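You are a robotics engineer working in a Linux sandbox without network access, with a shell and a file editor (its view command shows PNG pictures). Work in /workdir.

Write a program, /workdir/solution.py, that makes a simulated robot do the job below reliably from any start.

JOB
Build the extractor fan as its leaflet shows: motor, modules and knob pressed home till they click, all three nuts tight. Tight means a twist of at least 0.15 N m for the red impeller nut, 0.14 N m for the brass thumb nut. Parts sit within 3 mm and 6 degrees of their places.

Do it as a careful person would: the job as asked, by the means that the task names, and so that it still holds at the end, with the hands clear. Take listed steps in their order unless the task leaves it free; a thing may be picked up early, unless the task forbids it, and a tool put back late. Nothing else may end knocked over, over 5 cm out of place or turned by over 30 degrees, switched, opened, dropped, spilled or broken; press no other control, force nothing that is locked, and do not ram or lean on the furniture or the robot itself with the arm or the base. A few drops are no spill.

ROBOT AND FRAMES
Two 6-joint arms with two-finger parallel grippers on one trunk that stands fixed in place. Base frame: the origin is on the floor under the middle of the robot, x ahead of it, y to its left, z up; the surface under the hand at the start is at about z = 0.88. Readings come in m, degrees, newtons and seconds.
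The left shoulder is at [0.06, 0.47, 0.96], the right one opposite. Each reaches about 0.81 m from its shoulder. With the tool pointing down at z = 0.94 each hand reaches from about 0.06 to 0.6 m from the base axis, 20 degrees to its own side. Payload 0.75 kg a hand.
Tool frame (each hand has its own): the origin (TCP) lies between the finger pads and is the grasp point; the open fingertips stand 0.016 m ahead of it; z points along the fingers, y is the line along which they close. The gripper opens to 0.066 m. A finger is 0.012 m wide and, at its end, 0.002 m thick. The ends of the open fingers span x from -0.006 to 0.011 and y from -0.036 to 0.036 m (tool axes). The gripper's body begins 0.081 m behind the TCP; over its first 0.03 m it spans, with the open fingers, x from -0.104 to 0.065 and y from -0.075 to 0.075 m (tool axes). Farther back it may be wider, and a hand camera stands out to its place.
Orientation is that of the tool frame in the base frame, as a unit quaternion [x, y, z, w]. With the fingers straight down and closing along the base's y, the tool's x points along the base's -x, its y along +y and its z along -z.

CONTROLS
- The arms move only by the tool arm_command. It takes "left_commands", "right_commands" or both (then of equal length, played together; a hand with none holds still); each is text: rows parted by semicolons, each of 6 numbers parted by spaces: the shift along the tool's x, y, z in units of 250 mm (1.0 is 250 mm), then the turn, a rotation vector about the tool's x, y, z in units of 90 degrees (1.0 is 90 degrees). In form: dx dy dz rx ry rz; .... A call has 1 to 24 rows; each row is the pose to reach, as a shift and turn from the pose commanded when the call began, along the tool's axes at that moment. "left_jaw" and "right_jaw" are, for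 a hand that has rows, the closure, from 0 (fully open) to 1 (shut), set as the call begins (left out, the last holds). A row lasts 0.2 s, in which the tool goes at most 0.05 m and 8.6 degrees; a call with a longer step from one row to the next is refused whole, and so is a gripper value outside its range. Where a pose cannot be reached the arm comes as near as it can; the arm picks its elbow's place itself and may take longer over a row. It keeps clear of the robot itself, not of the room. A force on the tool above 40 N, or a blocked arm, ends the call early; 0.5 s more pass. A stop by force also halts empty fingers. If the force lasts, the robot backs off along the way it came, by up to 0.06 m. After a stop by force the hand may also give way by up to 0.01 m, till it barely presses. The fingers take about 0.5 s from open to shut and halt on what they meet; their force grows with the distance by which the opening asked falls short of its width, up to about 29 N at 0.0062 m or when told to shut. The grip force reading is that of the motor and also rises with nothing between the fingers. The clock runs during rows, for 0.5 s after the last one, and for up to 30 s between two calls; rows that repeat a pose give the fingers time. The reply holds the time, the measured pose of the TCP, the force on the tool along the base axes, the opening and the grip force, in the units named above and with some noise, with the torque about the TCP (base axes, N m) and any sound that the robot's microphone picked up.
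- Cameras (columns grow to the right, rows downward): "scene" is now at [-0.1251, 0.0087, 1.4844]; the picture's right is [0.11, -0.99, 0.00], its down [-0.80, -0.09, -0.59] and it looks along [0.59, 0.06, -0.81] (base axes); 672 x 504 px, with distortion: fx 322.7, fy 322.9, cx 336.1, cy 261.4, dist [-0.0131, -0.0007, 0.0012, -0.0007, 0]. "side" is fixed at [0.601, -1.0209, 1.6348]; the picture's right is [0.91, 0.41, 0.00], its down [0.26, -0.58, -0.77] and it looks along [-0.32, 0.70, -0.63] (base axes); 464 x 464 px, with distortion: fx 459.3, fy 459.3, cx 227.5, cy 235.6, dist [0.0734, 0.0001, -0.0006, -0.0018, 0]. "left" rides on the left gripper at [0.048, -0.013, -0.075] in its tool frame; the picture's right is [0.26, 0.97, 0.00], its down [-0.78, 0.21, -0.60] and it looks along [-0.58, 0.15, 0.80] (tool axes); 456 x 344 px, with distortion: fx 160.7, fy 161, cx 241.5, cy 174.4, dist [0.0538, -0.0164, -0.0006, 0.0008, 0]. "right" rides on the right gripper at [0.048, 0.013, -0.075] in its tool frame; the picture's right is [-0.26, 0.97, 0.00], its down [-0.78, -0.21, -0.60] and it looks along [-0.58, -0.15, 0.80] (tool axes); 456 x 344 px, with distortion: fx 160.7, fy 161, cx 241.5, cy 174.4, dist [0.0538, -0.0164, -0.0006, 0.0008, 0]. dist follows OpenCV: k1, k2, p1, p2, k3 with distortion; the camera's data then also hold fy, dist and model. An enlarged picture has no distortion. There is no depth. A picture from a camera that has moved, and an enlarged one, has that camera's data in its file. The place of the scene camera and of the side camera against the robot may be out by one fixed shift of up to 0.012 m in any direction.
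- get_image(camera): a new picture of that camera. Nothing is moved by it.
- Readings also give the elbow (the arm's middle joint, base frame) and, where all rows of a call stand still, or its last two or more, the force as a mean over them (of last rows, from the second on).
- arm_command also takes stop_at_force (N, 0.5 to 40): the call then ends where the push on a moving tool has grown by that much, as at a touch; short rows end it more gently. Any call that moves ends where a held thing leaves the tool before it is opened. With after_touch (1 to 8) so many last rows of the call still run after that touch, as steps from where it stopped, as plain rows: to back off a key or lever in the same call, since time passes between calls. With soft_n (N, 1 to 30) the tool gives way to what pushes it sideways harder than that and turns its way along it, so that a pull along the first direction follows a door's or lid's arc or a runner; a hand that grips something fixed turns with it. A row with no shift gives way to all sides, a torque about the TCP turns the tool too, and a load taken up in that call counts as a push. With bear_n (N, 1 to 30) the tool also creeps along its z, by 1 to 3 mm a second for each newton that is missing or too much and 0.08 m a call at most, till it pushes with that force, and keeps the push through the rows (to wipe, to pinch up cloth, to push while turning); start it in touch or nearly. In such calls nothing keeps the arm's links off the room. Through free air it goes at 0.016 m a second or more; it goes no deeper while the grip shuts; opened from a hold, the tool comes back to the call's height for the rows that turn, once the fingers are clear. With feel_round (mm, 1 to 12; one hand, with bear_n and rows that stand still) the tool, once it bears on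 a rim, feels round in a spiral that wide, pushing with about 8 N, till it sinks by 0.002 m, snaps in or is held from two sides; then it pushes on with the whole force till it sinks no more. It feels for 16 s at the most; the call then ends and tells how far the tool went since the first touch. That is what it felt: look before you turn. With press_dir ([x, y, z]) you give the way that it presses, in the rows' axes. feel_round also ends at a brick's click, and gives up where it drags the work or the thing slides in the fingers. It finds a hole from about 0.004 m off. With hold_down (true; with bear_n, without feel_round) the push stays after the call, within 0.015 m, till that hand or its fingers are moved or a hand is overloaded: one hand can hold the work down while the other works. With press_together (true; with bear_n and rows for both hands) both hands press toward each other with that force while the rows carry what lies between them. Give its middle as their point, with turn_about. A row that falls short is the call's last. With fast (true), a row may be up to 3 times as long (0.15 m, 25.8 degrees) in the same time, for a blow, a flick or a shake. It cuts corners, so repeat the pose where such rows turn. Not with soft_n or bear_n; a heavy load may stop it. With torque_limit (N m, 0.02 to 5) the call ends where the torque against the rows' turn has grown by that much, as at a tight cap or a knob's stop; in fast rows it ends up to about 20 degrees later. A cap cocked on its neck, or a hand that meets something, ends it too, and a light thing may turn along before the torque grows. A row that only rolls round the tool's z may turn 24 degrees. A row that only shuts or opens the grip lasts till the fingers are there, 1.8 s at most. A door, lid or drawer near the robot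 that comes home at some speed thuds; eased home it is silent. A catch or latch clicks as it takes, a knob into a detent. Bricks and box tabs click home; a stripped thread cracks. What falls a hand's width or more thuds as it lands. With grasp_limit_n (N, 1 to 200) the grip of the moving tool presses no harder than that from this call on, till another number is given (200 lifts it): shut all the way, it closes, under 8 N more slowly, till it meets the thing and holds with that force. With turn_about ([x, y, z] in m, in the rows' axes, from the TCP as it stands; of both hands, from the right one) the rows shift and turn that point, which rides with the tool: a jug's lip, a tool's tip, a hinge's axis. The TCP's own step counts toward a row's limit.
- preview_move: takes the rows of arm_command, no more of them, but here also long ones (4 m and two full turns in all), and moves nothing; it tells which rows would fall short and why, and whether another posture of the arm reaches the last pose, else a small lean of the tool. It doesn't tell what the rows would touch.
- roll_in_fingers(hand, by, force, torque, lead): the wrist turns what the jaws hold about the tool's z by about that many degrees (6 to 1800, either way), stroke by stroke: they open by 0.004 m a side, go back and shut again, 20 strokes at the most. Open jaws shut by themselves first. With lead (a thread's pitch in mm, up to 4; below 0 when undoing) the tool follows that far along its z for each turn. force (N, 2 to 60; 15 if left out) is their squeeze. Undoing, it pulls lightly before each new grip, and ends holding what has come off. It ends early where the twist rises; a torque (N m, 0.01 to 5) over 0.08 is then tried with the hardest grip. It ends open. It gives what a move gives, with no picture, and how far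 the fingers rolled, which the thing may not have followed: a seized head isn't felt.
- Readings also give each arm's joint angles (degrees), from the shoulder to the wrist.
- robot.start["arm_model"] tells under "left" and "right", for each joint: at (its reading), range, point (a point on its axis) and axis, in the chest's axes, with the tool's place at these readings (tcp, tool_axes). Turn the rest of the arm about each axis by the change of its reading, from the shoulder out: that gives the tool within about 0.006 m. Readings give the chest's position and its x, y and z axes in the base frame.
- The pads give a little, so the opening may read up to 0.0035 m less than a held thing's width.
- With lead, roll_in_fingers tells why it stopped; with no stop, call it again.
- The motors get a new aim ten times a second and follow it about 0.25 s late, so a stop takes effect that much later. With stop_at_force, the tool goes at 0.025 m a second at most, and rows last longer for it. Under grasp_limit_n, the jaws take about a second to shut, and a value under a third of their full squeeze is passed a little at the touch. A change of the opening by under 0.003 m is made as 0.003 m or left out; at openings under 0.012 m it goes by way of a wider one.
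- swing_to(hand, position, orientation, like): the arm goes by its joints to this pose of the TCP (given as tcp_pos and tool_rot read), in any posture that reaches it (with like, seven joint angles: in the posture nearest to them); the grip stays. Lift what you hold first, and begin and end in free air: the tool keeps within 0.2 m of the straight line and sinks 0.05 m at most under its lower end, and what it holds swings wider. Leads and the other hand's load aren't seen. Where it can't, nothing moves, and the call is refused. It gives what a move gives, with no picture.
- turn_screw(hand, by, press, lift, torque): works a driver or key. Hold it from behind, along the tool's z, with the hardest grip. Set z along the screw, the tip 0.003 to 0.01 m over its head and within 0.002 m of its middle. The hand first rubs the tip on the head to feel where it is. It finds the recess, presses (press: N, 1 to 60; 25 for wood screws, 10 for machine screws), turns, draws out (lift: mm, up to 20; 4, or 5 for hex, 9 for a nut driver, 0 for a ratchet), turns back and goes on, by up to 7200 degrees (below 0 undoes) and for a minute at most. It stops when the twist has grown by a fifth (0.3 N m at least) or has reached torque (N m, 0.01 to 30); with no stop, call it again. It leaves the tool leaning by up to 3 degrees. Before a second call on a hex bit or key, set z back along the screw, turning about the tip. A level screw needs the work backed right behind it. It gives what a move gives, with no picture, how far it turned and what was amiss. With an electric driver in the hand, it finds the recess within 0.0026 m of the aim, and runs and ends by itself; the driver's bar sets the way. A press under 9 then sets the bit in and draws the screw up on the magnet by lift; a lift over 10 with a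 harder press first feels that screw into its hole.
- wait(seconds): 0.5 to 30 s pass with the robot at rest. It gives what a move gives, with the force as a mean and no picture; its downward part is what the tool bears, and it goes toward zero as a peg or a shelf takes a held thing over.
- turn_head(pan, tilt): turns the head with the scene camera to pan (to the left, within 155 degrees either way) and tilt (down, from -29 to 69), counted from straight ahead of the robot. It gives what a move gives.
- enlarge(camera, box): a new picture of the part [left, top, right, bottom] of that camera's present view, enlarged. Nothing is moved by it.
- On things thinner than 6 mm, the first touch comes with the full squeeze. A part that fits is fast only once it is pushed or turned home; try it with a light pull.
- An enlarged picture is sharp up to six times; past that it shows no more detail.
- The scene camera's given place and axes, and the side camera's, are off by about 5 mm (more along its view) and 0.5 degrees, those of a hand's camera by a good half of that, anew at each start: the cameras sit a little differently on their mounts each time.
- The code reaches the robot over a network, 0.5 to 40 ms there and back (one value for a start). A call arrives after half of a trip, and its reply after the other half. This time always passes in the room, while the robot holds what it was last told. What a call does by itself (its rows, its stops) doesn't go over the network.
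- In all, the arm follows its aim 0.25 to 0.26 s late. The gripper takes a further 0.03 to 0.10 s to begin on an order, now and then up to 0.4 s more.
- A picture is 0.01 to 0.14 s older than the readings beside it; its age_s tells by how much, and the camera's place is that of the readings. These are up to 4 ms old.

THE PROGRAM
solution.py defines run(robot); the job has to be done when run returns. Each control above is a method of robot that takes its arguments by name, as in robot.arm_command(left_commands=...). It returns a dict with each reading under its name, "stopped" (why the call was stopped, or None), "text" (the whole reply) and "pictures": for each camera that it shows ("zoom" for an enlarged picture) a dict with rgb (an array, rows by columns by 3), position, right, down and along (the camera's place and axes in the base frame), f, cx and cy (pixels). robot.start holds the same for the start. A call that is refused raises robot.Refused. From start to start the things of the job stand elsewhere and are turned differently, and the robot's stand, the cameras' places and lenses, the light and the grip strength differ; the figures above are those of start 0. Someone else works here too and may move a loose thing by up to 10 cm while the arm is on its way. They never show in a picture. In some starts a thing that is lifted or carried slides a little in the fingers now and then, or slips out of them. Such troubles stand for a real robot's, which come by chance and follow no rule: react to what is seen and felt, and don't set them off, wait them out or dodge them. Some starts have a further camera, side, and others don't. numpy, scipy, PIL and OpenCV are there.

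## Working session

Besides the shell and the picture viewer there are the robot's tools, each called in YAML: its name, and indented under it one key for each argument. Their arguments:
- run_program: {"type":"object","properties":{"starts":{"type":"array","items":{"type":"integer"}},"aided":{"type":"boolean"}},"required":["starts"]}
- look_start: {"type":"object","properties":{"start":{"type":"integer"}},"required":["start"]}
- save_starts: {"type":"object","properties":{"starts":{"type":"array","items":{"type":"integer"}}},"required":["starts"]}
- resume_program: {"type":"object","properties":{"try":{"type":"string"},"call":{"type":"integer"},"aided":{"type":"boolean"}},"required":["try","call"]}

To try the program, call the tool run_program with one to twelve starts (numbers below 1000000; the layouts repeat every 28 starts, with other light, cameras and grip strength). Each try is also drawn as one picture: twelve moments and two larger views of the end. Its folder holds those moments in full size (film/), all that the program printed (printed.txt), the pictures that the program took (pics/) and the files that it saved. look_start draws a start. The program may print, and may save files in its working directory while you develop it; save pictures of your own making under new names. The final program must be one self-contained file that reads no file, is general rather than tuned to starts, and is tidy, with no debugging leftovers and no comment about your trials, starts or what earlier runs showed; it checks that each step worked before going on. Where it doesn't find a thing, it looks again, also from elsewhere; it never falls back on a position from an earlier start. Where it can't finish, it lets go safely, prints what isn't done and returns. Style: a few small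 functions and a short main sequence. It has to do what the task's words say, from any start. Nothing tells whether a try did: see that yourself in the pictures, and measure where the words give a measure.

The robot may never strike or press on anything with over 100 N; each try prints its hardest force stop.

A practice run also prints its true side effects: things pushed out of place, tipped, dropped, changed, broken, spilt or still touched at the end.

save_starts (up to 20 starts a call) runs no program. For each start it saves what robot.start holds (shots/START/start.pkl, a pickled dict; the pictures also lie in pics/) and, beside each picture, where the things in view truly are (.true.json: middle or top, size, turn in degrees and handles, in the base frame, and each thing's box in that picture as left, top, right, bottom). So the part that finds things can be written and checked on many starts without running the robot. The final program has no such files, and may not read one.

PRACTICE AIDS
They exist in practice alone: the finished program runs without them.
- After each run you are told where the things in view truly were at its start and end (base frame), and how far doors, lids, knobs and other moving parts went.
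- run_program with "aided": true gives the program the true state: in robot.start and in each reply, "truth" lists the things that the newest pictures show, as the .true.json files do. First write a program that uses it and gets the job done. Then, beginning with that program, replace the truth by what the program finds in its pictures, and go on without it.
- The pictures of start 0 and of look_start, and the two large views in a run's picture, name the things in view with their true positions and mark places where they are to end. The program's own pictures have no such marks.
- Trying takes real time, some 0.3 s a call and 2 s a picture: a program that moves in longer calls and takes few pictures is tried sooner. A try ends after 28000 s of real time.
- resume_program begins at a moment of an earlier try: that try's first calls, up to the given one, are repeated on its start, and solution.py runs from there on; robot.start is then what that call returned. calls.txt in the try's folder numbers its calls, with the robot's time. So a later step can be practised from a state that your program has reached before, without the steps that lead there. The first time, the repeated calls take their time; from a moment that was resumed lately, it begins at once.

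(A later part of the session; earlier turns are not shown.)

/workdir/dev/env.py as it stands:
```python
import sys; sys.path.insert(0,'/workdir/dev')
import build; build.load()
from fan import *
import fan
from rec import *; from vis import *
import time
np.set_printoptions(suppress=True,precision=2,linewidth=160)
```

```bash
cd /workdir; cat src/k_hands.py src/l_nuts.py
```

```text
# ---------------------------------------------------------------- picking and placing

def look_at(arm, part):
    """Refines the pose of a part in front of the hand's camera, unless another one hides it."""
    rig, others = arm.rig, arm.rig.others(part)
    if arm.blank().shows(apply(part.T, part.coarse), others).mean() < 0.35:
        return
    view = arm.view(part.centre + (part.corners - part.centre) * (1 + 0.008 / part.radius))
    fit = register([view], part.shape, part.T, leeway(3, np.array([3, 3, 1.5])), others=others)
    if fit.score < 0.36 or colour_match(rig, view, part, fit.T, others) < 0.015:
        raise Trouble(f"the {part.name} is not where it was")
    part.T = fit.T
    if check_ends(view, part, others):
        raise Trouble(f"the {part.name} lies the other way round")


def look_in_hand(arm):
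    """Refines the pose of the held part in the fingers. Gives the view."""
    part = arm.held
    others = arm.rig.others(part)
    view = arm.view(part.centre + (part.corners - part.centre) * (1 + 0.006 / part.radius))
    pads = apply(view.tool, Grip.DEPTH * MM * Z)
    snug, loose = (register([view], part.shape, view.tool @ arm.load, leeway(*np.array(spread), view.tool), pads, others)
                   for spread in (([0.3, 0.6, 0.3], [1, 0.7, 0.7]), ([3, 7, 3], [2.5, 1, 3])))
    fit = loose if loose.score > snug.score + 0.04 else snug
    if fit.score < 0.35:
        raise Trouble(f"the {part.name} is not in the fingers as it was")
    arm.grip = arm.grip.at(inv(fit.T) @ view.tool)
    return view


def look_at_housing(arm, *closer):
    """The pose of the housing as the hand's camera sees it."""
    housing = arm.rig.sight_housing([arm.view(arm.rig.housing.corners), *closer], arm)
    if housing is None:
        raise Trouble("the housing is not where it was")
    return housing


def take_hold(arm, part, grip, tool):
    """Goes to a part, looks at it from near by and grips it."""
    rig, planned = arm.rig, tool @ inv(grip.T)
    park(rig, arm)
    terrain = Terrain(rig) if part is rig.housing else Terrain(rig, part)
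    roomy = terrain.admits(np.array([tool, tool @ BACK]), grip.opening, CLOSE).all()
    travel(arm, tool @ BACK, gap=grip.opening if roomy else grip.ajar)
    for back in (14 * MM, 0):
        if part is not rig.housing:
            look_at(arm, part)
        tool = part.aligned(look_at_housing(arm) if part is rig.housing else part.T, planned) @ grip.T
        if not arm.settle(tool @ shift(-back * Z), -6 * MM * tool[:3, 2], 6 if back else 1.6):
            rig.mishaps.append(tool)
            arm.line(arm.T @ BACK)
            raise Trouble(f"the hand can't get to the {part.name} that way")
    arm.stay(5, 0, grasp_limit_n=200)
    if abs(arm.gap - grip.width) > 4.5 * MM or arm.gap < grip.width / 4:
        rig.mishaps.append(tool)
        raise Trouble(f"the fingers missed the {part.name}")


def pick(arm, part, grip, tool):
    take_hold(arm, part, grip, tool)
    before = part.T if part.name == "impeller" else part.aligned(part.T, tool @ inv(grip.T))
    arm.held, arm.grip, arm.taken_from = part, grip.at(inv(before) @ arm.T), before
    arm.line(shift(15 * MM * Z) @ arm.T)
    arm.line(arm.chain.reaching(shift(20 * MM * Z) @ arm.T), 0.6)
    look_in_hand(arm)


def tool_for(arm, T, rise=0.015):
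    """The best pose of the tool that puts the held part at T."""
    part, now = arm.held, arm.T @ arm.load
    if norm((now - T)[:2, 3]) < 8 * MM and angle(now[:3, 2], T[:3, 2]) < 20:
        return part.aligned(T, now) @ arm.grip.T
    terrain = Terrain(arm.rig)
    for allowance in (0, 2 * MM, 5 * MM):
        cost, tools = grip_costs(arm, part, arm.grip, shift(allowance * Z) @ T[None], terrain, rise - allowance)
        if np.isfinite(cost[0]):
            return part.aligned(T, tools[0] @ arm.load) @ arm.grip.T
    raise Trouble(f"there is no room to put the {part.name} down")


def release(arm, grip):
    """Opens the fingers and draws them back."""
    arm.line(arm.T)
    if arm.held:
        arm.held.T, arm.held = arm.T @ arm.load, None
    arm.stay(3, grip.ajar)
    arm.line(arm.T @ BACK)


def set_down(arm, T):
    part, tool = arm.held, tool_for(arm, T)
    travel(arm, shift(15 * MM * Z) @ tool)
    with suppress(Trouble):
        look_in_hand(arm)
    tool = part.aligned(T, tool @ arm.load) @ arm.grip.T
    arm.line(shift(4 * MM * Z) @ tool)
    arm.line(shift(-2 * MM * Z) @ tool, 0.1)
    release(arm, arm.grip)
    look_at(arm, part)


def drag(arm, part, turn, way):
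    """Draws a part over the counter, with the shut fingertips hooked over its far edge."""
    park(arm.rig, arm)
    travel(arm, tip_on(part.behind(way), turn) @ BACK, gap=0)
    look_at(arm, part)
    tool = tip_on(part.behind(way), turn)
    arm.line(shift(10 * MM * Z) @ tool, 0.15, learn=0.5)
    arm.line(shift(-3 * MM * Z) @ tool, 0.1)
    for _ in range(3):
        if (arm.T - tool)[2, 3] > -2 * MM:
            arm.bear(4)
    arm.follow([arm.chain.joints(shift(way * share - 6 * MM * Z) @ tool) for share in np.linspace(0.05, 1, 12)], 0.1)
    arm.line(shift(way + 10 * MM * Z) @ tool)
    part.T = shift(way) @ part.T


def slide(arm, grip, goal):
    """Slides the housing over the board."""
    rig = arm.rig
    start = rig.housing.T
    take_hold(arm, rig.housing, grip, start @ grip.T)
    start = rig.housing.T
    hold = inv(start) @ arm.T
    arm.follow([arm.chain.joints(between(start, goal, share) @ hold) for share in np.linspace(0, 1, 30)], 0.25)
    reached = arm.T @ inv(hold)
    rig.move_housing(pose(rot(Z * heading(reached[:3, 0])), [*reached[:2, 3], BOARD]))
    rig.doubt_housing(4, 5)
    release(arm, grip)
    look_at_housing(arm)


# ---------------------------------------------------------------- fitting parts

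def place_seen(arm):
    """The place of the held part in the housing, as the arm reckons."""
    rig, part = arm.rig, arm.held
    close = look_in_hand(arm)
    if part.name != "cover":
        return look_at_housing(arm, close) @ part.home
    held = arm.T @ arm.load
    view = rig.view(np.vstack([rig.housing.corners, apply(held, part.shape.corners)]))
    view.screens = [(finger_shape(arm.gap), arm.T)]
    housing = rig.sight_housing([view], least=0.35)
    fit = register([view], part.shape, held, leeway(np.array([0.3, 0.3, 1]), np.array([2, 2, 0.5])))
    if housing is None or fit.score < 0.35:
        raise Trouble("the head's camera does not show the cover over the housing")
    return held @ inv(fit.T) @ housing @ part.home


def hover(arm):
    """Brings the held part to just above its place. Gives the tool's pose with the part home."""
    rig, part = arm.rig, arm.held
    tool = tool_for(arm, rig.housing.T @ part.home, part.depth + 8 * MM)
    if norm((arm.T @ arm.load - tool @ arm.load)[:2, 3]) > 10 * MM:
        travel(arm, arm.chain.reaching(shift((part.depth + 22 * MM) * Z) @ tool))
    for above, within in ((12 * MM, 3), (5 * MM, 1.3)):
        tool = part.aligned(place_seen(arm), tool @ arm.load) @ arm.grip.T
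        if arm.chain.margin(tool) < -5:
            raise Trouble(f"the {part.name} does not reach its place in this grip")
        arm.settle(shift((part.depth + above) * Z) @ tool, 6 * MM * Z, within, arm.load[:3, 3], 0.3)
    return tool


def height_above(arm, tool):
    """How far the held part is above where it would be with the tool in that pose."""
    return (arm.T @ arm.load - tool @ arm.load)[2, 3]


def dip_in(arm, tool, attempt):
    """Tilts the held part so that an edge catches at the mouth of its place, and glides it up to that catch."""
    part = arm.held
    tilt = -10 if part.name in ("impeller", "knob") else 10
    mouth = shift(part.depth * Z) @ tool @ arm.load
    ways = np.array([mouth[:3, :3] @ toward(corner) for corner in (55, 125, 235, 305)])
    tools = np.array([shift(-1.5 * MM * way) @ turn_about(mouth[:3, 3], tilt * np.cross(Z, way)) @ mouth @ arm.grip.T
                      for way in ways])
    outward = ways @ unit(mouth[:3, 3] - arm.chain.shoulder)
    cost = posture_costs(arm, tools, 5 * MM) + room_costs(Terrain(arm.rig), tools, arm.grip) + 3 * outward
    if not np.isfinite(cost).any():
        return tool
    k = np.argsort(cost)[attempt % np.isfinite(cost).sum()]
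    arm.settle(shift(5 * MM * Z) @ tools[k], 5 * MM * Z, 0.9, arm.load[:3, 3], 0.2)
    arm.line(shift(-1.5 * MM * Z) @ tools[k], 0.06)
    arm.glide((arm.T @ arm.load)[:3, 3], 5 * MM * ways[k])
    arm.line(shift((1.5 * ways[k] - 5 * Z) * MM) @ arm.T, 0.05)
    return shift([*(arm.T @ arm.load - mouth)[:2, 3], 0]) @ shift(ways[k] * MM) @ tool


def press(arm, clicks, forces=(11, 16, 20, 23, 26, 30)):
    """Leans down harder and harder till so many clicks have been heard."""
    for force in forces:
        if arm.rig.clicks < clicks:
            arm.bear(force)


def enter(arm, clicks):
    """Gets the held part into the mouth of its place. Gives the tool's pose with the part home."""
    rig, part = arm.rig, arm.held
    for attempt in range(12):
        tool = hover(arm)
        if attempt % 2 and part.radius < 0.06:
            tool = dip_in(arm, tool, attempt // 2)
        arm.line(shift((part.depth - 3.5 * MM) * Z) @ tool, 0.07)
        rig.doubt_housing(1.5, 3)
        if part.fixing:
            press(arm, clicks, (11, 16, 20))
            if rig.clicks >= clicks or height_above(arm, place_seen(arm) @ arm.grip.T) < part.depth - 3 * MM:
                return tool
        elif height_above(arm, tool) < part.depth - 0.7 * MM:
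            arm.line(shift((part.depth - 7 * MM) * Z) @ tool, 0.07)
            if height_above(arm, tool) < part.depth - 3 * MM:
                return tool
        arm.line(shift(12 * MM * Z) @ arm.T)
    raise Trouble(f"the {part.name} does not go in")


def approach(rig, part, grips):
    """Brings a hand up to a part that sits in the housing, ready for the best of some grips. Gives its arm."""
    terrain = Terrain(rig, part)
    ways = [(*grip_costs(arm, part, grip, part.T[None], terrain), arm, grip) for arm in rig.arms for grip in grips]
    cost, tools, arm, grip = min(ways, key=lambda way: way[0][0])
    if not np.isfinite(cost[0]):
        raise Trouble(f"the {part.name} is out of reach")
    park(rig, arm)
    travel(arm, tools[0] @ BACK, gap=grip.ajar)
    return arm


def press_on_top(arm, part, clicks):
    """Pushes a part down with the fingertips, which stand above it."""
    top = part.top + max(part.T[2, 3] - (arm.rig.housing.T @ part.home)[2, 3], 0)
    tool = tip_on(apply(look_at_housing(arm) @ part.home, top * Z), arm.T[:3, :3])
    arm.line(shift(14 * MM * Z) @ tool)
    arm.stay(4, part.straddle)
    arm.settle(shift(5 * MM * Z) @ tool, 5 * MM * Z, 1.5)
    arm.line(shift(-2 * MM * Z) @ tool, 0.1)
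    press(arm, clicks)
    arm.line(shift(16 * MM * Z) @ tool)


def insert(arm):
    """Lowers the held part into its place, and presses it till it clicks if it is one that does."""
    rig, part = arm.rig, arm.held
    clicks = rig.clicks_due + (part.fixing == "click")
    tool = enter(arm, clicks)
    if part.fixing:
        press(arm, clicks)
    else:
        arm.line(shift(-MM * Z) @ tool, 0.08)
        arm.bear(5)
    release(arm, arm.grip)
    for _ in range(2):
        if part.fixing and rig.clicks < clicks:
            press_on_top(arm, part, clicks)


# ---------------------------------------------------------------- nuts

STROKE = 150  # the wrist rolls this far either way
LIGHT_GRIP, FULL_GRIP = 9, 200
THREAD = 7 * MM


def roll(arm, degrees, step=22, about=np.eye(4), **options):
    """Turns the tool about the z of a frame that rides with it; tells whether it got there."""
    count = int(abs(degrees) / step) + 1
    aims = [arm.aim @ about @ pose(rot(Z * degrees * (k + 1) / count)) @ inv(about) for k in range(count)]
    return all(arm.command(aims[k:k + 24], **options) for k in range(0, count, 24))


def centre_over(arm, point):
    """Puts the tool upright on a point, without rolling it."""
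    for _ in range(6):
        goal = pose(rot(swing(arm.T[:3, 2], -Z)) @ arm.T[:3, :3], point)
        if arm.miss(goal, Grip.DEPTH * MM * Z, 0.4) < 0.9:
            break
        arm.line(goal, learn=0.4)


def look_at_nut(arm, nut):
    """Finds how high on its thread the nut is."""
    rig = arm.rig
    rig.doubt_housing(4, 2)
    home = look_at_housing(arm) @ nut.home
    nut.T = shift((nut.T - home)[2, 3] * Z) @ home
    view = arm.view(nut.centre + (nut.corners - nut.centre) * 1.6)
    fit = register([view], nut.shape, nut.T, leeway(0.3, np.array([0.5, 0.5, 2])), others=rig.others(nut))
    if fit.score < 0.35:
        raise Trouble(f"the {nut.name} is not on its thread")
    nut.T = fit.T
    return (nut.T - home)[2, 3]


def regrip(arm, nut):
    """Lets go of the nut, rolls the wrist back and grips again. Gives the nut's height on its thread."""
    grip, sightings = nut.grips[0], []
    if arm.gap < grip.width - 4.5 * MM:
        raise Trouble(f"the {nut.name} has slipped out of the fingers")
    arm.stay(3, grip.ajar + 3 * MM)
    centre_over(arm, apply(nut.T, grip.point) + Grip.DEPTH * MM * Z)
    for wrist in (180 - STROKE, -STROKE):  # from opposite sides, so that the camera's error cancels
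        roll(arm, wrist - arm.q[5])
        height = look_at_nut(arm, nut)
        sightings.append(nut.T)
    nut.T = between(*sightings, 0.5)
    centre_over(arm, apply(nut.T, grip.point) + Grip.DEPTH * MM * Z)
    arm.stay(6, 0, grasp_limit_n=FULL_GRIP)
    return height


def start_thread(arm):
    """Sets the held nut on the tip of its thread and turns it gently about its own axis, till it has sunk on."""
    nut = arm.held
    for _ in range(6):
        tool = hover(arm)
        arm.line(shift((THREAD - 2 * MM) * Z) @ tool, 0.05)
        arm.stay(2, 0, grasp_limit_n=LIGHT_GRIP)
        for _ in range(2):
            arm.bear(2)
        roll(arm, max(arm.q[5] - STROKE, -120), 8, arm.load, torque_limit=0.1)
        slid = max(THREAD - height_above(arm, tool), 0)
        arm.grip = arm.grip.at(shift(-slid * Z) @ arm.grip.T)
        if height_above(arm, place_seen(arm) @ arm.grip.T) < THREAD + 3 * MM:
            nut.T, nut.mounted, arm.held = shift(THREAD * Z) @ tool @ arm.load, True, None
            return
        arm.stay(2, 0, grasp_limit_n=FULL_GRIP)
        arm.line(shift((nut.depth + 12 * MM) * Z) @ tool)
        arm.rig.doubt_housing(1.5, 3)
    raise Trouble(f"the {nut.name} does not catch its thread")


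def press_by_nut(arm):
    """Lifts the loose motor a little by the nut in the fingers, and presses it home anew."""
    tool = arm.T
    arm.stay(2, 0, grasp_limit_n=FULL_GRIP)
    arm.line(shift(4 * MM * Z) @ tool, 0.1)
    arm.line(tool, 0.1)
    press(arm, arm.rig.clicks_due)
    arm.line(arm.T)


def tighten(arm, nut):
    """Twists the nut on in small steps; tells whether it got tight."""
    regrip(arm, nut)
    arm.bear(8)
    twists, tight = [], False
    while arm.q[5] < STROKE and arm.gap > nut.grips[0].width - 3 * MM and not tight:
        roll(arm, 8, 2.1)
        twists.append(arm.reading("moment")[2])
        tight = twists[-1] > 0.42 or sum(twist > 0.22 for twist in twists[-8:]) >= 3
    arm.line(arm.T)
    return tight


def screw(arm, nut):
    """Runs a nut down its thread, stroke by stroke, and tightens it."""
    rig, stops, on_motor = arm.rig, 0, nut.name == "red nut"
    for _ in range(18):
        near = regrip(arm, nut) < 2 * MM
        if on_motor and rig.clicks < rig.clicks_due:
            press_by_nut(arm)
            continue
        axis = shift(X * (inv(arm.T) @ nut.T)[0, 3])
        arm.bear(2 if on_motor else 4)
        stops = 0 if roll(arm, 2 * STROKE, 8, axis, torque_limit=0.09) else stops + 1
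        arm.line(arm.T)
        if stops > (not near) and tighten(arm, nut):
            arm.stay(3, nut.grips[0].opening)
            if look_at_nut(arm, nut) < 3 * MM:
                return release(arm, nut.grips[0])
    raise Trouble(f"the {nut.name} does not get tight")


def reseat(rig):
    """If something was heard to pop out, presses on what is mounted till it has clicked in again."""
    for part in rig.mounted[::-1]:
        with suppress(Trouble):
            if rig.clicks < rig.clicks_due and part.name == "red nut":
                screw(approach(rig, part, part.grips[:1]), part)
            elif rig.clicks < rig.clicks_due and part.fixing == "click":
                grips = [grip for a in (0, 90) for grip in leaning((0, 0, part.top / MM + 8), a, part.straddle / MM)]
                press_on_top(approach(rig, part, grips), part, rig.clicks_due)
    if rig.clicks < rig.clicks_due:
        raise Trouble("something has popped out and does not click in again")
```

```bash
cd /workdir; ls dev runs/071_start305 | head -80; cat dev/whole.py; sed -n 1,60p dev/replay.py; tail -30 runs/071_start305/log.txt | cut -c1-220
```

```text
dev:
__pycache__
b0.py
b1.py
brd.py
build.py
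bundle.py
calls.py
det.sh
env.py
exp_first.py
eyes.py
fan.py
fric.py
gap.py
h.py
leaf.py
m1.py
m2.py
mkboards.py
mkck.py
mosaic.py
moves.py
noise.py
noise2.py
noise3.py
pics.py
rec.py
refs.py
replay.py
sh.py
shim.py
simplan.py
sp.sh
strokes.py
sub.py
t_board.py
t_det.py
t_ecc.py
t_nuts.py
t_pops.py
t_thread.py
t_tight.py
t_tint.py
top.py
tr.py
tro.sh
two.sh
vis.py
whole.py

runs/071_start305:
calls.txt
ck_0053.pkl
ck_0106.pkl
ck_0161.pkl
ck_0200.pkl
ck_0359.pkl
ck_0410.pkl
ck_0491.pkl
ck_0543.pkl
ck_0579.pkl
ck_0757.pkl
film
film.png
log.pkl
log.txt
pics
printed.txt
solution.py
exec(open('/workdir/dev/env.py').read())
import shim
def run(robot): shim.whole(robot,tries=10)
"replay.py RUN_START [upto]: replays a recorded run offline with the present code (while the calls stay the same)"
import sys;exec(open('/workdir/dev/env.py').read())
import shim
class End(BaseException): pass
def replay(run,upto,ck=None,quiet=True):
    d=glob.glob(f'/workdir/runs/{run}')[0];r=shim.Replay(d)
    class R:
        Refused=r.Refused;start=r.start;_t0=time.time()
        n=property(lambda s:r.n)
        def __getattr__(s,name):
            def call(**k):
                if r.n>=upto: raise End
                return getattr(r,name)(**k)
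            return call
    robot=R();shim.log=(lambda *a:0) if quiet else print
    if not hasattr(fan,'_traced'): shim.trace();fan._traced=1
    shim.save=lambda *a:0
    if ck:
        rig=shim.restore(robot,glob.glob(f'/workdir/runs/{ck}' if '/' in str(ck) else f'{d}/ck_{ck:04d}*')[0])
        if '/' not in str(ck): r.n=ck;rig.base=0;rig.reply=[l[3] for l in r.log[:ck+1] if 'left_tcp_pos' in l[3]][-1]
    else: rig=Rig(robot)
    try:
        if not ck: fan.persist(rig,fan.get_ready)
        for p in rig.parts:
            if not p.done: fan.persist(rig,fan.build_on,p)
    except End: pass
    return rig
if __name__=='__main__': replay(sys.argv[1],int(sys.argv[2]),int(sys.argv[3]) if sys.argv[3:] else None,False)
#837 1098 look_from_above right at [ 599 -284  889] q [ 31.  16.  91. -30.  50.  57.]
   rec brass nut 0.57
#838 1098 inspect brass nut [ 597 -285  888] up [-0.01  0.    1.  ] v0.0 err [2 7 2] t0 m0 [0.68 0.57]
#838 1098 TROUBLE mount there is no way to bring the brass nut home 0.26
PRINT there is no way to bring the brass nut home; trying again
   housing None 0.54 n=1269 [ 0.   0.2 -0.6] mm [ 0. -0.  0.] deg
#845 1109 look_from_above right at [ 597 -285  888] q [ 31.  15.  92. -30.  50. -32.]
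   rec brass nut 0.47
#846 1109 inspect brass nut [ 599 -284  889] up [-0.02 -0.    1.  ] v0.0 err [3 8 3] t0 m0 [0.65 0.47]
#846 1109 TROUBLE mount there is no way to bring the brass nut home 0.30
PRINT there is no way to bring the brass nut home; trying again
   housing None 0.55 n=1267 [ 0.1  0.4 -0.7] mm [ 0.  -0.   0.1] deg
#853 1120 look_from_above right at [ 598 -284  889] q [ 31.  16.  92. -30.  50.  57.]
   rec brass nut 0.52
#854 1120 inspect brass nut [ 599 -284  889] up [-0.01 -0.    1.  ] v0.0 err [3 7 3] t0 m0 [0.68 0.52]
#854 1120 TROUBLE mount there is no way to bring the brass nut home 0.32
PRINT there is no way to bring the brass nut home; trying again
   housing None 0.55 n=1269 [ 0.1  0.1 -0.6] mm [ 0. -0. -0.] deg
#861 1132 look_from_above right at [ 598 -284  889] q [ 31.  16.  92. -30.  49.  57.]
   rec brass nut 0.57
#862 1132 inspect brass nut [ 598 -284  888] up [-0.01  0.    1.  ] v0.0 err [3 7 2] t0 m0 [0.68 0.57]
#862 1132 TROUBLE mount there is no way to bring the brass nut home 0.26
PRINT there is no way to bring the brass nut home; trying again
   housing None 0.55 n=1269 [ 0.1  0.  -0.6] mm [ 0. -0. -0.] deg
#869 1143 look_from_above right at [ 598 -284  888] q [ 31.  16.  92. -30.  50. -33.]
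   rec brass nut 0.53
#870 1143 inspect brass nut [ 598 -284  888] up [-0.02 -0.    1.  ] v0.0 err [3 8 3] t0 m0 [0.67 0.53]
#870 1143 TROUBLE mount there is no way to bring the brass nut home 0.35
PRINT there is no way to bring the brass nut home
PRINT Not done: brass nut, knob
```

```bash
cd /workdir; cat src/c_parts.py src/g_rig.py
```

```text
# ---------------------------------------------------------------- the fan's parts and the gripper

SEAT, STUDS = (-27, 0), ((75, 50), (-75, -50))
GREEN_SOCKET, BLUE_SOCKET, ROUND_SOCKET = (47, 40), (60, -2), (58, -43)
FLOOR, WALL = 4, 26
WIDEST = 0.066
DOWN = np.diag([-1.0, 1, -1])
FINGERTIP, TIP_EDGES = 15.9, (-1.8, 8.55)
PAD_MIDDLE = 3.4


def housing_shape():
    s = Shape(2.5).slab(87, 62, 0, FLOOR).box(90, 65, 0, WALL, wall=3, inner_foot=False).rectangle(87, 62, FLOOR, side=-1)
    for at in (GREEN_SOCKET, BLUE_SOCKET):
        s.box(17.5, 12.5, FLOOR, 11, at, wall=3)
    s.tube(26.5, FLOOR, 11, SEAT, hole=22.5).tube(13.2, FLOOR, 11, ROUND_SOCKET, hole=10.6)
    for at in STUDS:
        s.tube(5, FLOOR, 33, at).tube(2.8, 33, 91, at, rims=(1,))
    return s


def impeller_shape():
    s = Shape().tube(15.7, 0, 28, hole=4.2, rims=(1,))
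    blade = np.array([[x, y, 8.3 + 0.4 * y] for x, y in ((13, -4.9), (41.2, -14.7), (41.2, 14.4), (13, 4.8))])
    for k in range(7):
        corners = blade @ rot(Z * k * 360 / 7).T
        s.block(np.vstack([corners - 1.2 * Z, corners]), [(4, 5), (5, 6), (6, 7)])
    return s


def motor_shape():
    s = Shape(1.5).tube(22, 0.4, 21.9).tube(21, 21.9, 23, rims=(1,), sides=False).tube(3.5, 23, 61.5)
    return s.circle(22.1, 7.8).circle(22.1, 16.7).circle(17.85, 23).circle(19.05, 23)


def cover_shape(s, z):
    """Adds the cover to a shape, with its rim at that height."""
    s.box(90, 65, z, z + 53).tube(19, z + 53, z + 67, SEAT, rims=(1,))
    for k, r in enumerate((44.4, 37.6, 34.2, 30.6, 26.8, 23.3)):
        s.circle(r, z + 53, SEAT, (-1) ** (k + 1))
    for at in STUDS:
        s.circle(3.5, z + 53, at, -1)
    return s.circle(4.1, z + 53, BLUE_SOCKET, -1)


def brass_nut_shape():
    return Shape(1).tube(11, 0.5, 12.2, hole=3.3, rims=(0,)).tube(10.3, 12.2, 13, hole=3.3, rims=(1,), sides=False)


def cap_shape(r, height):
    return Shape(1).tube(r, 0, height - 1.5, rims=(0,)).tube(0.93 * r, height - 1.5, height, rims=(1,), sides=False)


def capacitor_shape():
    s = Shape(1.5).tube(8.9, 0, 1, rims=(0,), sides=False).tube(10, 1, 41)
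    return s.tube(8.9, 41, 42, rims=(1,), sides=False).circle(7.1, 42.1)


def end_mark(z, inner, outer):
    """Points on a spot in the middle of an end face, points round that spot, and the way that they face.

    A spot on the underside is a hole."""
    ring = np.array([toward(a) for a in range(0, 360, 30)])
    return [((np.vstack([ring * inner, ring * inner / 2]) + z * Z) * MM, (ring * outer + z * Z) * MM, Z if z else -Z)]


def label_marks():
    band = np.array([[x, 0, z] for x in range(-10, 11) for z in (34, 35, 36, 37)]) * MM
    return [(band + 9 * MM * side, band + 9 * MM * (side - Z), side) for side in (Y, -Y)]


def finger_sections(gap, side):
    """The corners of a finger's cross-sections, from its tip to the gripper's body."""
    sections = ((FINGERTIP, *TIP_EDGES, 0, 0.62), (-34.6, -19.6, 18.9, 5, 22.2), (-50, -24, 30, 6, 29), (-81, -24, 31, 8, 30))
    return np.array([[[x, side * (gap / MM / 2 + u), z] for x, u in ((a, near), (b, near), (b, far), (a, far))]
                     for z, a, b, near, far in sections])


def finger_shape(gap, pieces=(0, 1, 2)):
    s = Shape(1.5)
    for side in (-1, 1):
        sections = finger_sections(gap, side)
        for k in pieces:
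            s.block(np.vstack(sections[k:k + 2]), [(0, 1), (0, 4), (2, 6)] if k == 0 else [])
    return s


def tip_on(point, turn):
    """The pose of the tool, turned so, that has the lower corner of the fingertips on a point."""
    return pose(turn, point - min((turn @ [x, 0, FINGERTIP] * MM for x in TIP_EDGES), key=lambda tip: tip[2]))


@cache
def gripper_points(gap):
    """Points on the fingers' front halves, and on the rest of the hand with its cameras."""
    body = finger_shape(gap, (1,)).slab(33, 75, -112, -81).slab(38, 23, -130, -84, (-70, 0))
    body.slab(17, 28, -98, -73, (50, 0)).slab(36, 36, -235, -215)
    return finger_shape(gap, (0,)).skin(4), body.skin(9)


# Colours against the board's, in logarithms: red over green, blue over green, brightness. Each with its spread.
COLOURS = {
    "white": ((-0.145, 0.25, 0.05), (0.04, 0.05, 0.3)), "grey": ((-0.145, 0.27, -0.57), (0.05, 0.07, 0.22)),
    "steel": ((-0.11, 0.23, -0.85), (0.07, 0.1, 0.27)), "black": ((-0.15, 0.29, -1.3), (0.07, 0.1, 0.32)),
    "red": ((0.9, 0.22, -0.25), (0.3, 0.2, 0.5)), "green": ((-0.62, -0.19, -0.4), (0.2, 0.15, 0.5)),
    "yellow": ((0, -0.68, 0), (0.07, 0.24, 0.45)), "blue": ((-0.55, 0.72, -0.4), (0.15, 0.2, 0.5)),
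    "brass": ((0.13, -0.57, -0.45), (0.12, 0.24, 0.6))}


class Part:
    """A part of the fan: its shape, its place in the housing, how it is gripped, and where it is.

    It looks the same after each of so many folds of a turn. Its marks tell one end from the other.
    To press it home, the fingers straddle whatever stands out of its top."""

    def __init__(self, name, colour, shape, grips, home=(0, 0, 0), depth=0, fixing=None, folds=24, top=0, straddle=0, marks=()):
        self.name, self.colour, self.shape, self.grips, self.marks = name, COLOURS[colour], shape, grips, marks
        self.home, self.depth = shift(np.array(home) * MM), depth * MM
        self.fixing, self.top, self.straddle = fixing, top * MM, straddle * MM
        self.round, self.spins = folds > 2, np.array([pose(rot(Z * k * 360 / folds)) for k in range(folds)])
        self.skin, self.coarse = shape.skin(1.8), shape.skin(8)
        self.middle = (shape.corners.min(0) + shape.corners.max(0)) / 2
        self.radius = norm(shape.corners - self.middle, axis=1).max()
        self.flip = turn_about(self.middle, 180 * X)
        self.T, self.votes, self.mounted, self.done = None, 0, False, False

    @property
    def centre(self):
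        return apply(self.T, self.middle)

    @property
    def corners(self):
        return apply(self.T, self.shape.corners)

    def behind(self, way):
        """The point just behind its top, if it is to go that way."""
        rear = ((self.centre - self.corners) @ unit(way)).max()
        return np.array([*self.centre[:2], self.corners[:, 2].max()]) - unit(way) * (rear + 4 * MM)

    def stances(self):
        """The ways in which it may be turned: upright, propped on an edge or lying. A large part's first set is upright."""
        spins = range(0, 51, 13) if self.name == "impeller" else [0] if self.round else range(0, 360 // len(self.spins), 10)
        upright = [rot(Z * spin) for spin in spins]
        if self.radius < 0.02:
            tilts = ((32, 360, 36), (62, 360, 45), (90, 180, 20))
        elif self.radius < 0.03:
            tilts = ((35, 360, 45), (68, 360, 24), (90, 180, 15))
        elif self.fixing == "click":
            tilts = ((20, 360, 60), (90, 360, 15), (112, 360, 24))
        else:
            leans = [rot(toward(a) * tilt) for tilt, step in ((14, 60), (28, 36)) for a in range(0, 360, step)]
            return upright, [lean @ turn for lean in leans for turn in upright]
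        return [upright + [rot(Z * a) @ rot(X * tilt) @ rot(Z * spin) for tilt, end, step in tilts
                           for a in range(0, end, step) for spin in (0, 90)[:2 - self.round]]]

    def resting(self, turn, point):
        """The pose in which the part, turned so, rests on the level of a point with its middle above it."""
        corners = (self.shape.corners - self.middle) @ turn.T
        return pose(turn, point - turn @ self.middle - Z * corners[:, 2].min())

    def unspun(self, T):
        """The same pose, with a round part turned about its axis so that its y is level."""
        up = T[2, :3]
        return T @ pose(rot(Z * heading(up))) if self.round and up[2] < 0.995 else T

    def aligned(self, T, like):
        """The same pose, with the part turned about its axis to be most like another pose."""
        if self.round:
            return pose(rot(swing(like[:3, 2], T[:3, 2])) @ like[:3, :3], T[:3, 3])
        return max(T @ self.spins, key=lambda spun: spun[:3, 0] @ like[:3, 0])

    def sits_in(self, housing, T):
        """Whether that pose is the part's place in the housing; a nut may still be up on its thread."""
        off = inv(housing.T @ self.home) @ self.aligned(T, housing.T @ self.home)
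        highest = 3.5 * MM + self.depth * (self.fixing == "thread")
        return norm(off[:2, 3]) < 4 * MM and norm(rotvec(off)) < 9 and off[2, 3] < highest


class Grip:
    """A pose of the tool in a part's frame: the pads lie on a point, and the tool leans from the part's axis."""

    DEPTH = 11

    def __init__(self, point, direction, width, lean, pad=PAD_MIDDLE, roll=0):
        self.point, self.width, self.lean = np.array(point) * MM, width * MM, abs(roll) or lean
        self.opening, self.ajar = self.width + 16 * MM, self.width + 7 * MM
        turn = rot(Z * direction) @ rot(X * roll) @ rot(Y * lean) @ DOWN
        self.T = pose(turn, self.point - turn @ [pad, 0, self.DEPTH + 2 * bool(roll)] * MM)

    def at(self, T):
        """This grip as it really came out."""
        grip = copy(self)
        grip.T = T
        return grip


SLIGHT, STEEP, FROM_BEHIND = (0, 12, 24, 34), (40, 46, 54), (70, 90, 110, 128)


def leaning(point, direction, width, leans=SLIGHT):
    return [Grip(point, direction, width, lean) for lean in sorted({*leans, *(-lean for lean in leans)})]


def side_grips(widths, high, middle, low, length=None):
    """Grips for a part that may stand, lie or be upside down; widths go round it in quarter turns."""
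    grips, long = [], high - middle > 5
    for k, width in enumerate(widths):
        grips += leaning((0, 0, high), 90 * k, width, SLIGHT + STEEP)
        grips += leaning((0, 0, middle), 90 * k, width, (SLIGHT + STEEP) * long + FROM_BEHIND)
        grips += leaning((0, 0, low), 90 * k, width, (78, 90, 102) * long + (134, 146, 161, 174))
        grips += leaning((0, 0, high), 90 * k, width, (78, 90, 102) * long)
        if length:
            leans = (0, 12, -12, 25, -25, 40, -40) if len(widths) > 1 else (0,)
            grips += [Grip((0, 0, length / 2), 90 * k, length, lean, pad, roll)
                      for lean in leans for roll in (90, -90) for pad in ((-1, 8) if long else (PAD_MIDDLE,))]
    return grips


def nut_grips(width, height):
    """The first one has the nut on the tool's axis, for turning it."""
    others = [grip for grip in side_grips([width], 0.63 * height, 0.5 * height, 0.4 * height, height) if grip.lean]
    return [Grip((0, 0, 0.63 * height), 0, width, 0, pad=0), *others]


def hub_grips(z):
    return [grip for direction in range(0, 360, 20) for grip in leaning((*SEAT, z + 60), direction, 38)]


def open_housing():
    walls = [((x, y, 20), 0) for x in (-45, 0, 45) for y in (-63.5, 63.5)]
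    walls += [((x, y, 20), 90) for x in (-88.5, 88.5) for y in (-25, 0, 25)]
    grips = [grip for point, a in walls for flip in (0, 180) for grip in leaning(point, a + flip, 3)]
    return Part("housing", "white", housing_shape(), grips, folds=1)


def closed_housing():
    return Part("housing", "white", cover_shape(housing_shape(), WALL), hub_grips(WALL), folds=1)


def fan_parts():
    """The parts, in the order in which they go on."""
    ring = Shape(3).tube(52, 0, 47.6, hole=48.7)
    humidity = Shape(1.5).bevelled(14, 9, 43, 0.7)
    timer = Shape(1.5).bevelled(14, 9, 58.3, 0.7).tube(3, 58.3, 85)
    return [
        Part("duct ring", "grey", ring, leaning((0, 50.4, 37), 0, 3.3), (*SEAT, FLOOR), 13),
        Part("motor", "steel", motor_shape(), side_grips([44], 15, 12, 9), (*SEAT, FLOOR), 7, "click", top=23, straddle=22),
        Part("impeller", "black", impeller_shape(), leaning((0, 0, 22), 0, 31.5), (*SEAT, 28), 38),
        Part("red nut", "red", cap_shape(12.05, 14.8), nut_grips(24, 14.8), (*SEAT, 56), 9, "thread", marks=end_mark(0, 2.4, 8)),
        Part("humidity module", "green", humidity, side_grips([18, 28], 33, 23, 10, 43), (*GREEN_SOCKET, FLOOR),
             7, "click", 2, 43, marks=label_marks()),
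        Part("capacitor", "yellow", capacitor_shape(), side_grips([20], 33, 23, 10, 42), (*ROUND_SOCKET, FLOOR),
             7, "click", top=42, marks=end_mark(42, 5, 8)),
        Part("timer module", "blue", timer, side_grips([18, 28], 48, 34, 12), (*BLUE_SOCKET, FLOOR), 7, "click", 2, 58, 10),
        Part("cover", "white", cover_shape(Shape(3), 0), hub_grips(0), (0, 0, WALL), 16, folds=1),
        *(Part("brass nut", "brass", brass_nut_shape(), nut_grips(22, 13), (*at, 79), 12, "thread") for at in STUDS),
        Part("knob", "blue", cap_shape(9.05, 14), side_grips([18], 8.8, 7, 5.5, 14), (*BLUE_SOCKET, 80), 9, "click", top=14,
             marks=end_mark(0, 2, 6))]


# ---------------------------------------------------------------- the robot and what it knows of itself

class Trouble(Exception):
    """A step went wrong."""


class Rig:
    """The robot, with one running estimate of its joints' offsets, its head's error and the housing's place."""

    def __init__(self, robot):
        self.robot, self.reply = robot, robot.start
        self.lenses = {name: View(picture) for name, picture in robot.start["pictures"].items()}
        self.arms = [Arm(self, "left"), Arm(self, "right")]
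        self.housing, self.parts = open_housing(), fan_parts()
        self.cover = next(part for part in self.parts if part.name == "cover")
        self.board, self.leaflet = None, None
        self.clicks = 0
        self.mishaps = []  # poses of the tool in which looking or taking hold went wrong
        joints = [0.8, 1.0, 1.0, 1.8, 1.5, 2.0]
        self.doubt = np.diag([*joints, *joints, 0.5, 0.5, 0.5, 8 * MM, 8 * MM, 8 * MM, 0, 0, 0])

    def call(self, name, **options):
        try:
            reply = getattr(self.robot, name)(**options)
        except self.robot.Refused as refusal:
            raise Trouble(f"{name} was refused: {refusal}") from None
        sounds = " ".join(line for line in reply["text"].splitlines() if line.startswith("heard"))
        self.clicks += sounds.count("snap") - sounds.count("pop")
        if "left_tcp_pos" in reply:
            self.reply = reply
        return reply

    def picture(self, camera, lens, points=None):
        if points is None:
            return self.call("get_image", camera=camera)["pictures"][camera]
        uv = lens.project(points)
        half = lens.size / 2 * np.clip((np.ptp(uv, axis=0) / lens.size).max() * 1.1, 0.16, 0.99)
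        middle = np.clip((uv.min(0) + uv.max(0)) / 2, half, lens.size - half)
        box = [int(v) for v in (*(middle - half), *(middle + half))]
        return self.call("enlarge", camera=camera, box=box)["pictures"]["zoom"]

    def view(self, points=None):
        """A picture of the scene camera; with points, an enlarged one that takes them in."""
        lens = self.lenses["scene"]
        view = View(self.picture("scene", lens, points), lens.camera)
        view.tint = lens.tint
        return view

    def others(self, *left_out):
        """The shapes and poses of the things that may hide another."""
        for arm in self.arms:
            if arm.held:
                arm.held.T = arm.T @ arm.load
        return [(p.shape, p.T) for p in (self.housing, *self.parts) if p.T is not None and p not in left_out]

    @property
    def mounted(self):
        return [part for part in self.parts if part.mounted and part.T is not None]

    @property
    def clicks_due(self):
        return sum(part.done and part.fixing == "click" for part in self.parts)

    def move_housing(self, T):
        for part in self.mounted:
            part.T = T @ inv(self.housing.T) @ part.T
        self.housing.T = T

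    def close_housing(self):
        """From now on the cover, and all that is under it, counts as the housing."""
        for part in self.mounted:
            part.T = None
        T, self.housing = self.housing.T, closed_housing()
        self.housing.T = T

    def doubt_housing(self, turn, move):
        """The housing may have shifted by so many degrees and millimetres."""
        spread = self.doubt @ self.doubt.T + np.diag(np.r_[np.zeros(18), turn, move * MM, move * MM] ** 2)
        self.doubt = np.linalg.cholesky(spread)

    def effects(self, eye, arm=None, q=None):
        """How each unknown shifts the housing as a camera at eye sees it."""
        effects = np.zeros((6, 21))
        if arm:
            first = 6 * self.arms.index(arm)
            effects[:, first:first + 6] = -arm.chain.jacobian(q, eye)
        else:
            effects[:, 12:18] = -np.eye(6)
        effects[:, 18] = [*Z, *np.radians(np.cross(Z, eye - self.housing.T[:3, 3]))]
        effects[3:5, 19:] = np.eye(2)
        return effects

    def sight_housing(self, views, arm=None, least=0.45):
        """Fits the housing in a camera's views and learns from it. Gives its pose as that camera sees it."""
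        eye, before = views[0].eye.copy(), views[0].camera
        effects = self.effects(eye, arm, views[0].q + arm.offsets if arm else None)
        spread = np.hstack([effects @ self.doubt, leeway(0.15, 0.6) if arm else leeway(0.03, 1.0)])
        fit = register(views, self.housing.shape, self.housing.T, spread, eye, self.others(self.housing))
        if fit.score < least or fit.count < 60:
            return None
        change = self.doubt @ fit.z[:21]
        self.doubt = self.doubt @ np.linalg.cholesky(inv(fit.information)[:21, :21])
        for each, offsets in zip(self.arms, change[:12].reshape(2, 6)):
            each.offsets = each.offsets + offsets
        head = self.lenses["scene"]
        head.camera = nudged(head.camera, head.eye, change[12:18])
        self.move_housing(nudged(self.housing.T, self.housing.T[:3, 3], np.r_[0, 0, change[18:], 0]))
        for view in views:
            view.camera = arm.placed(view).camera if arm else head.camera
        return views[0].camera @ inv(before) @ fit.T
```

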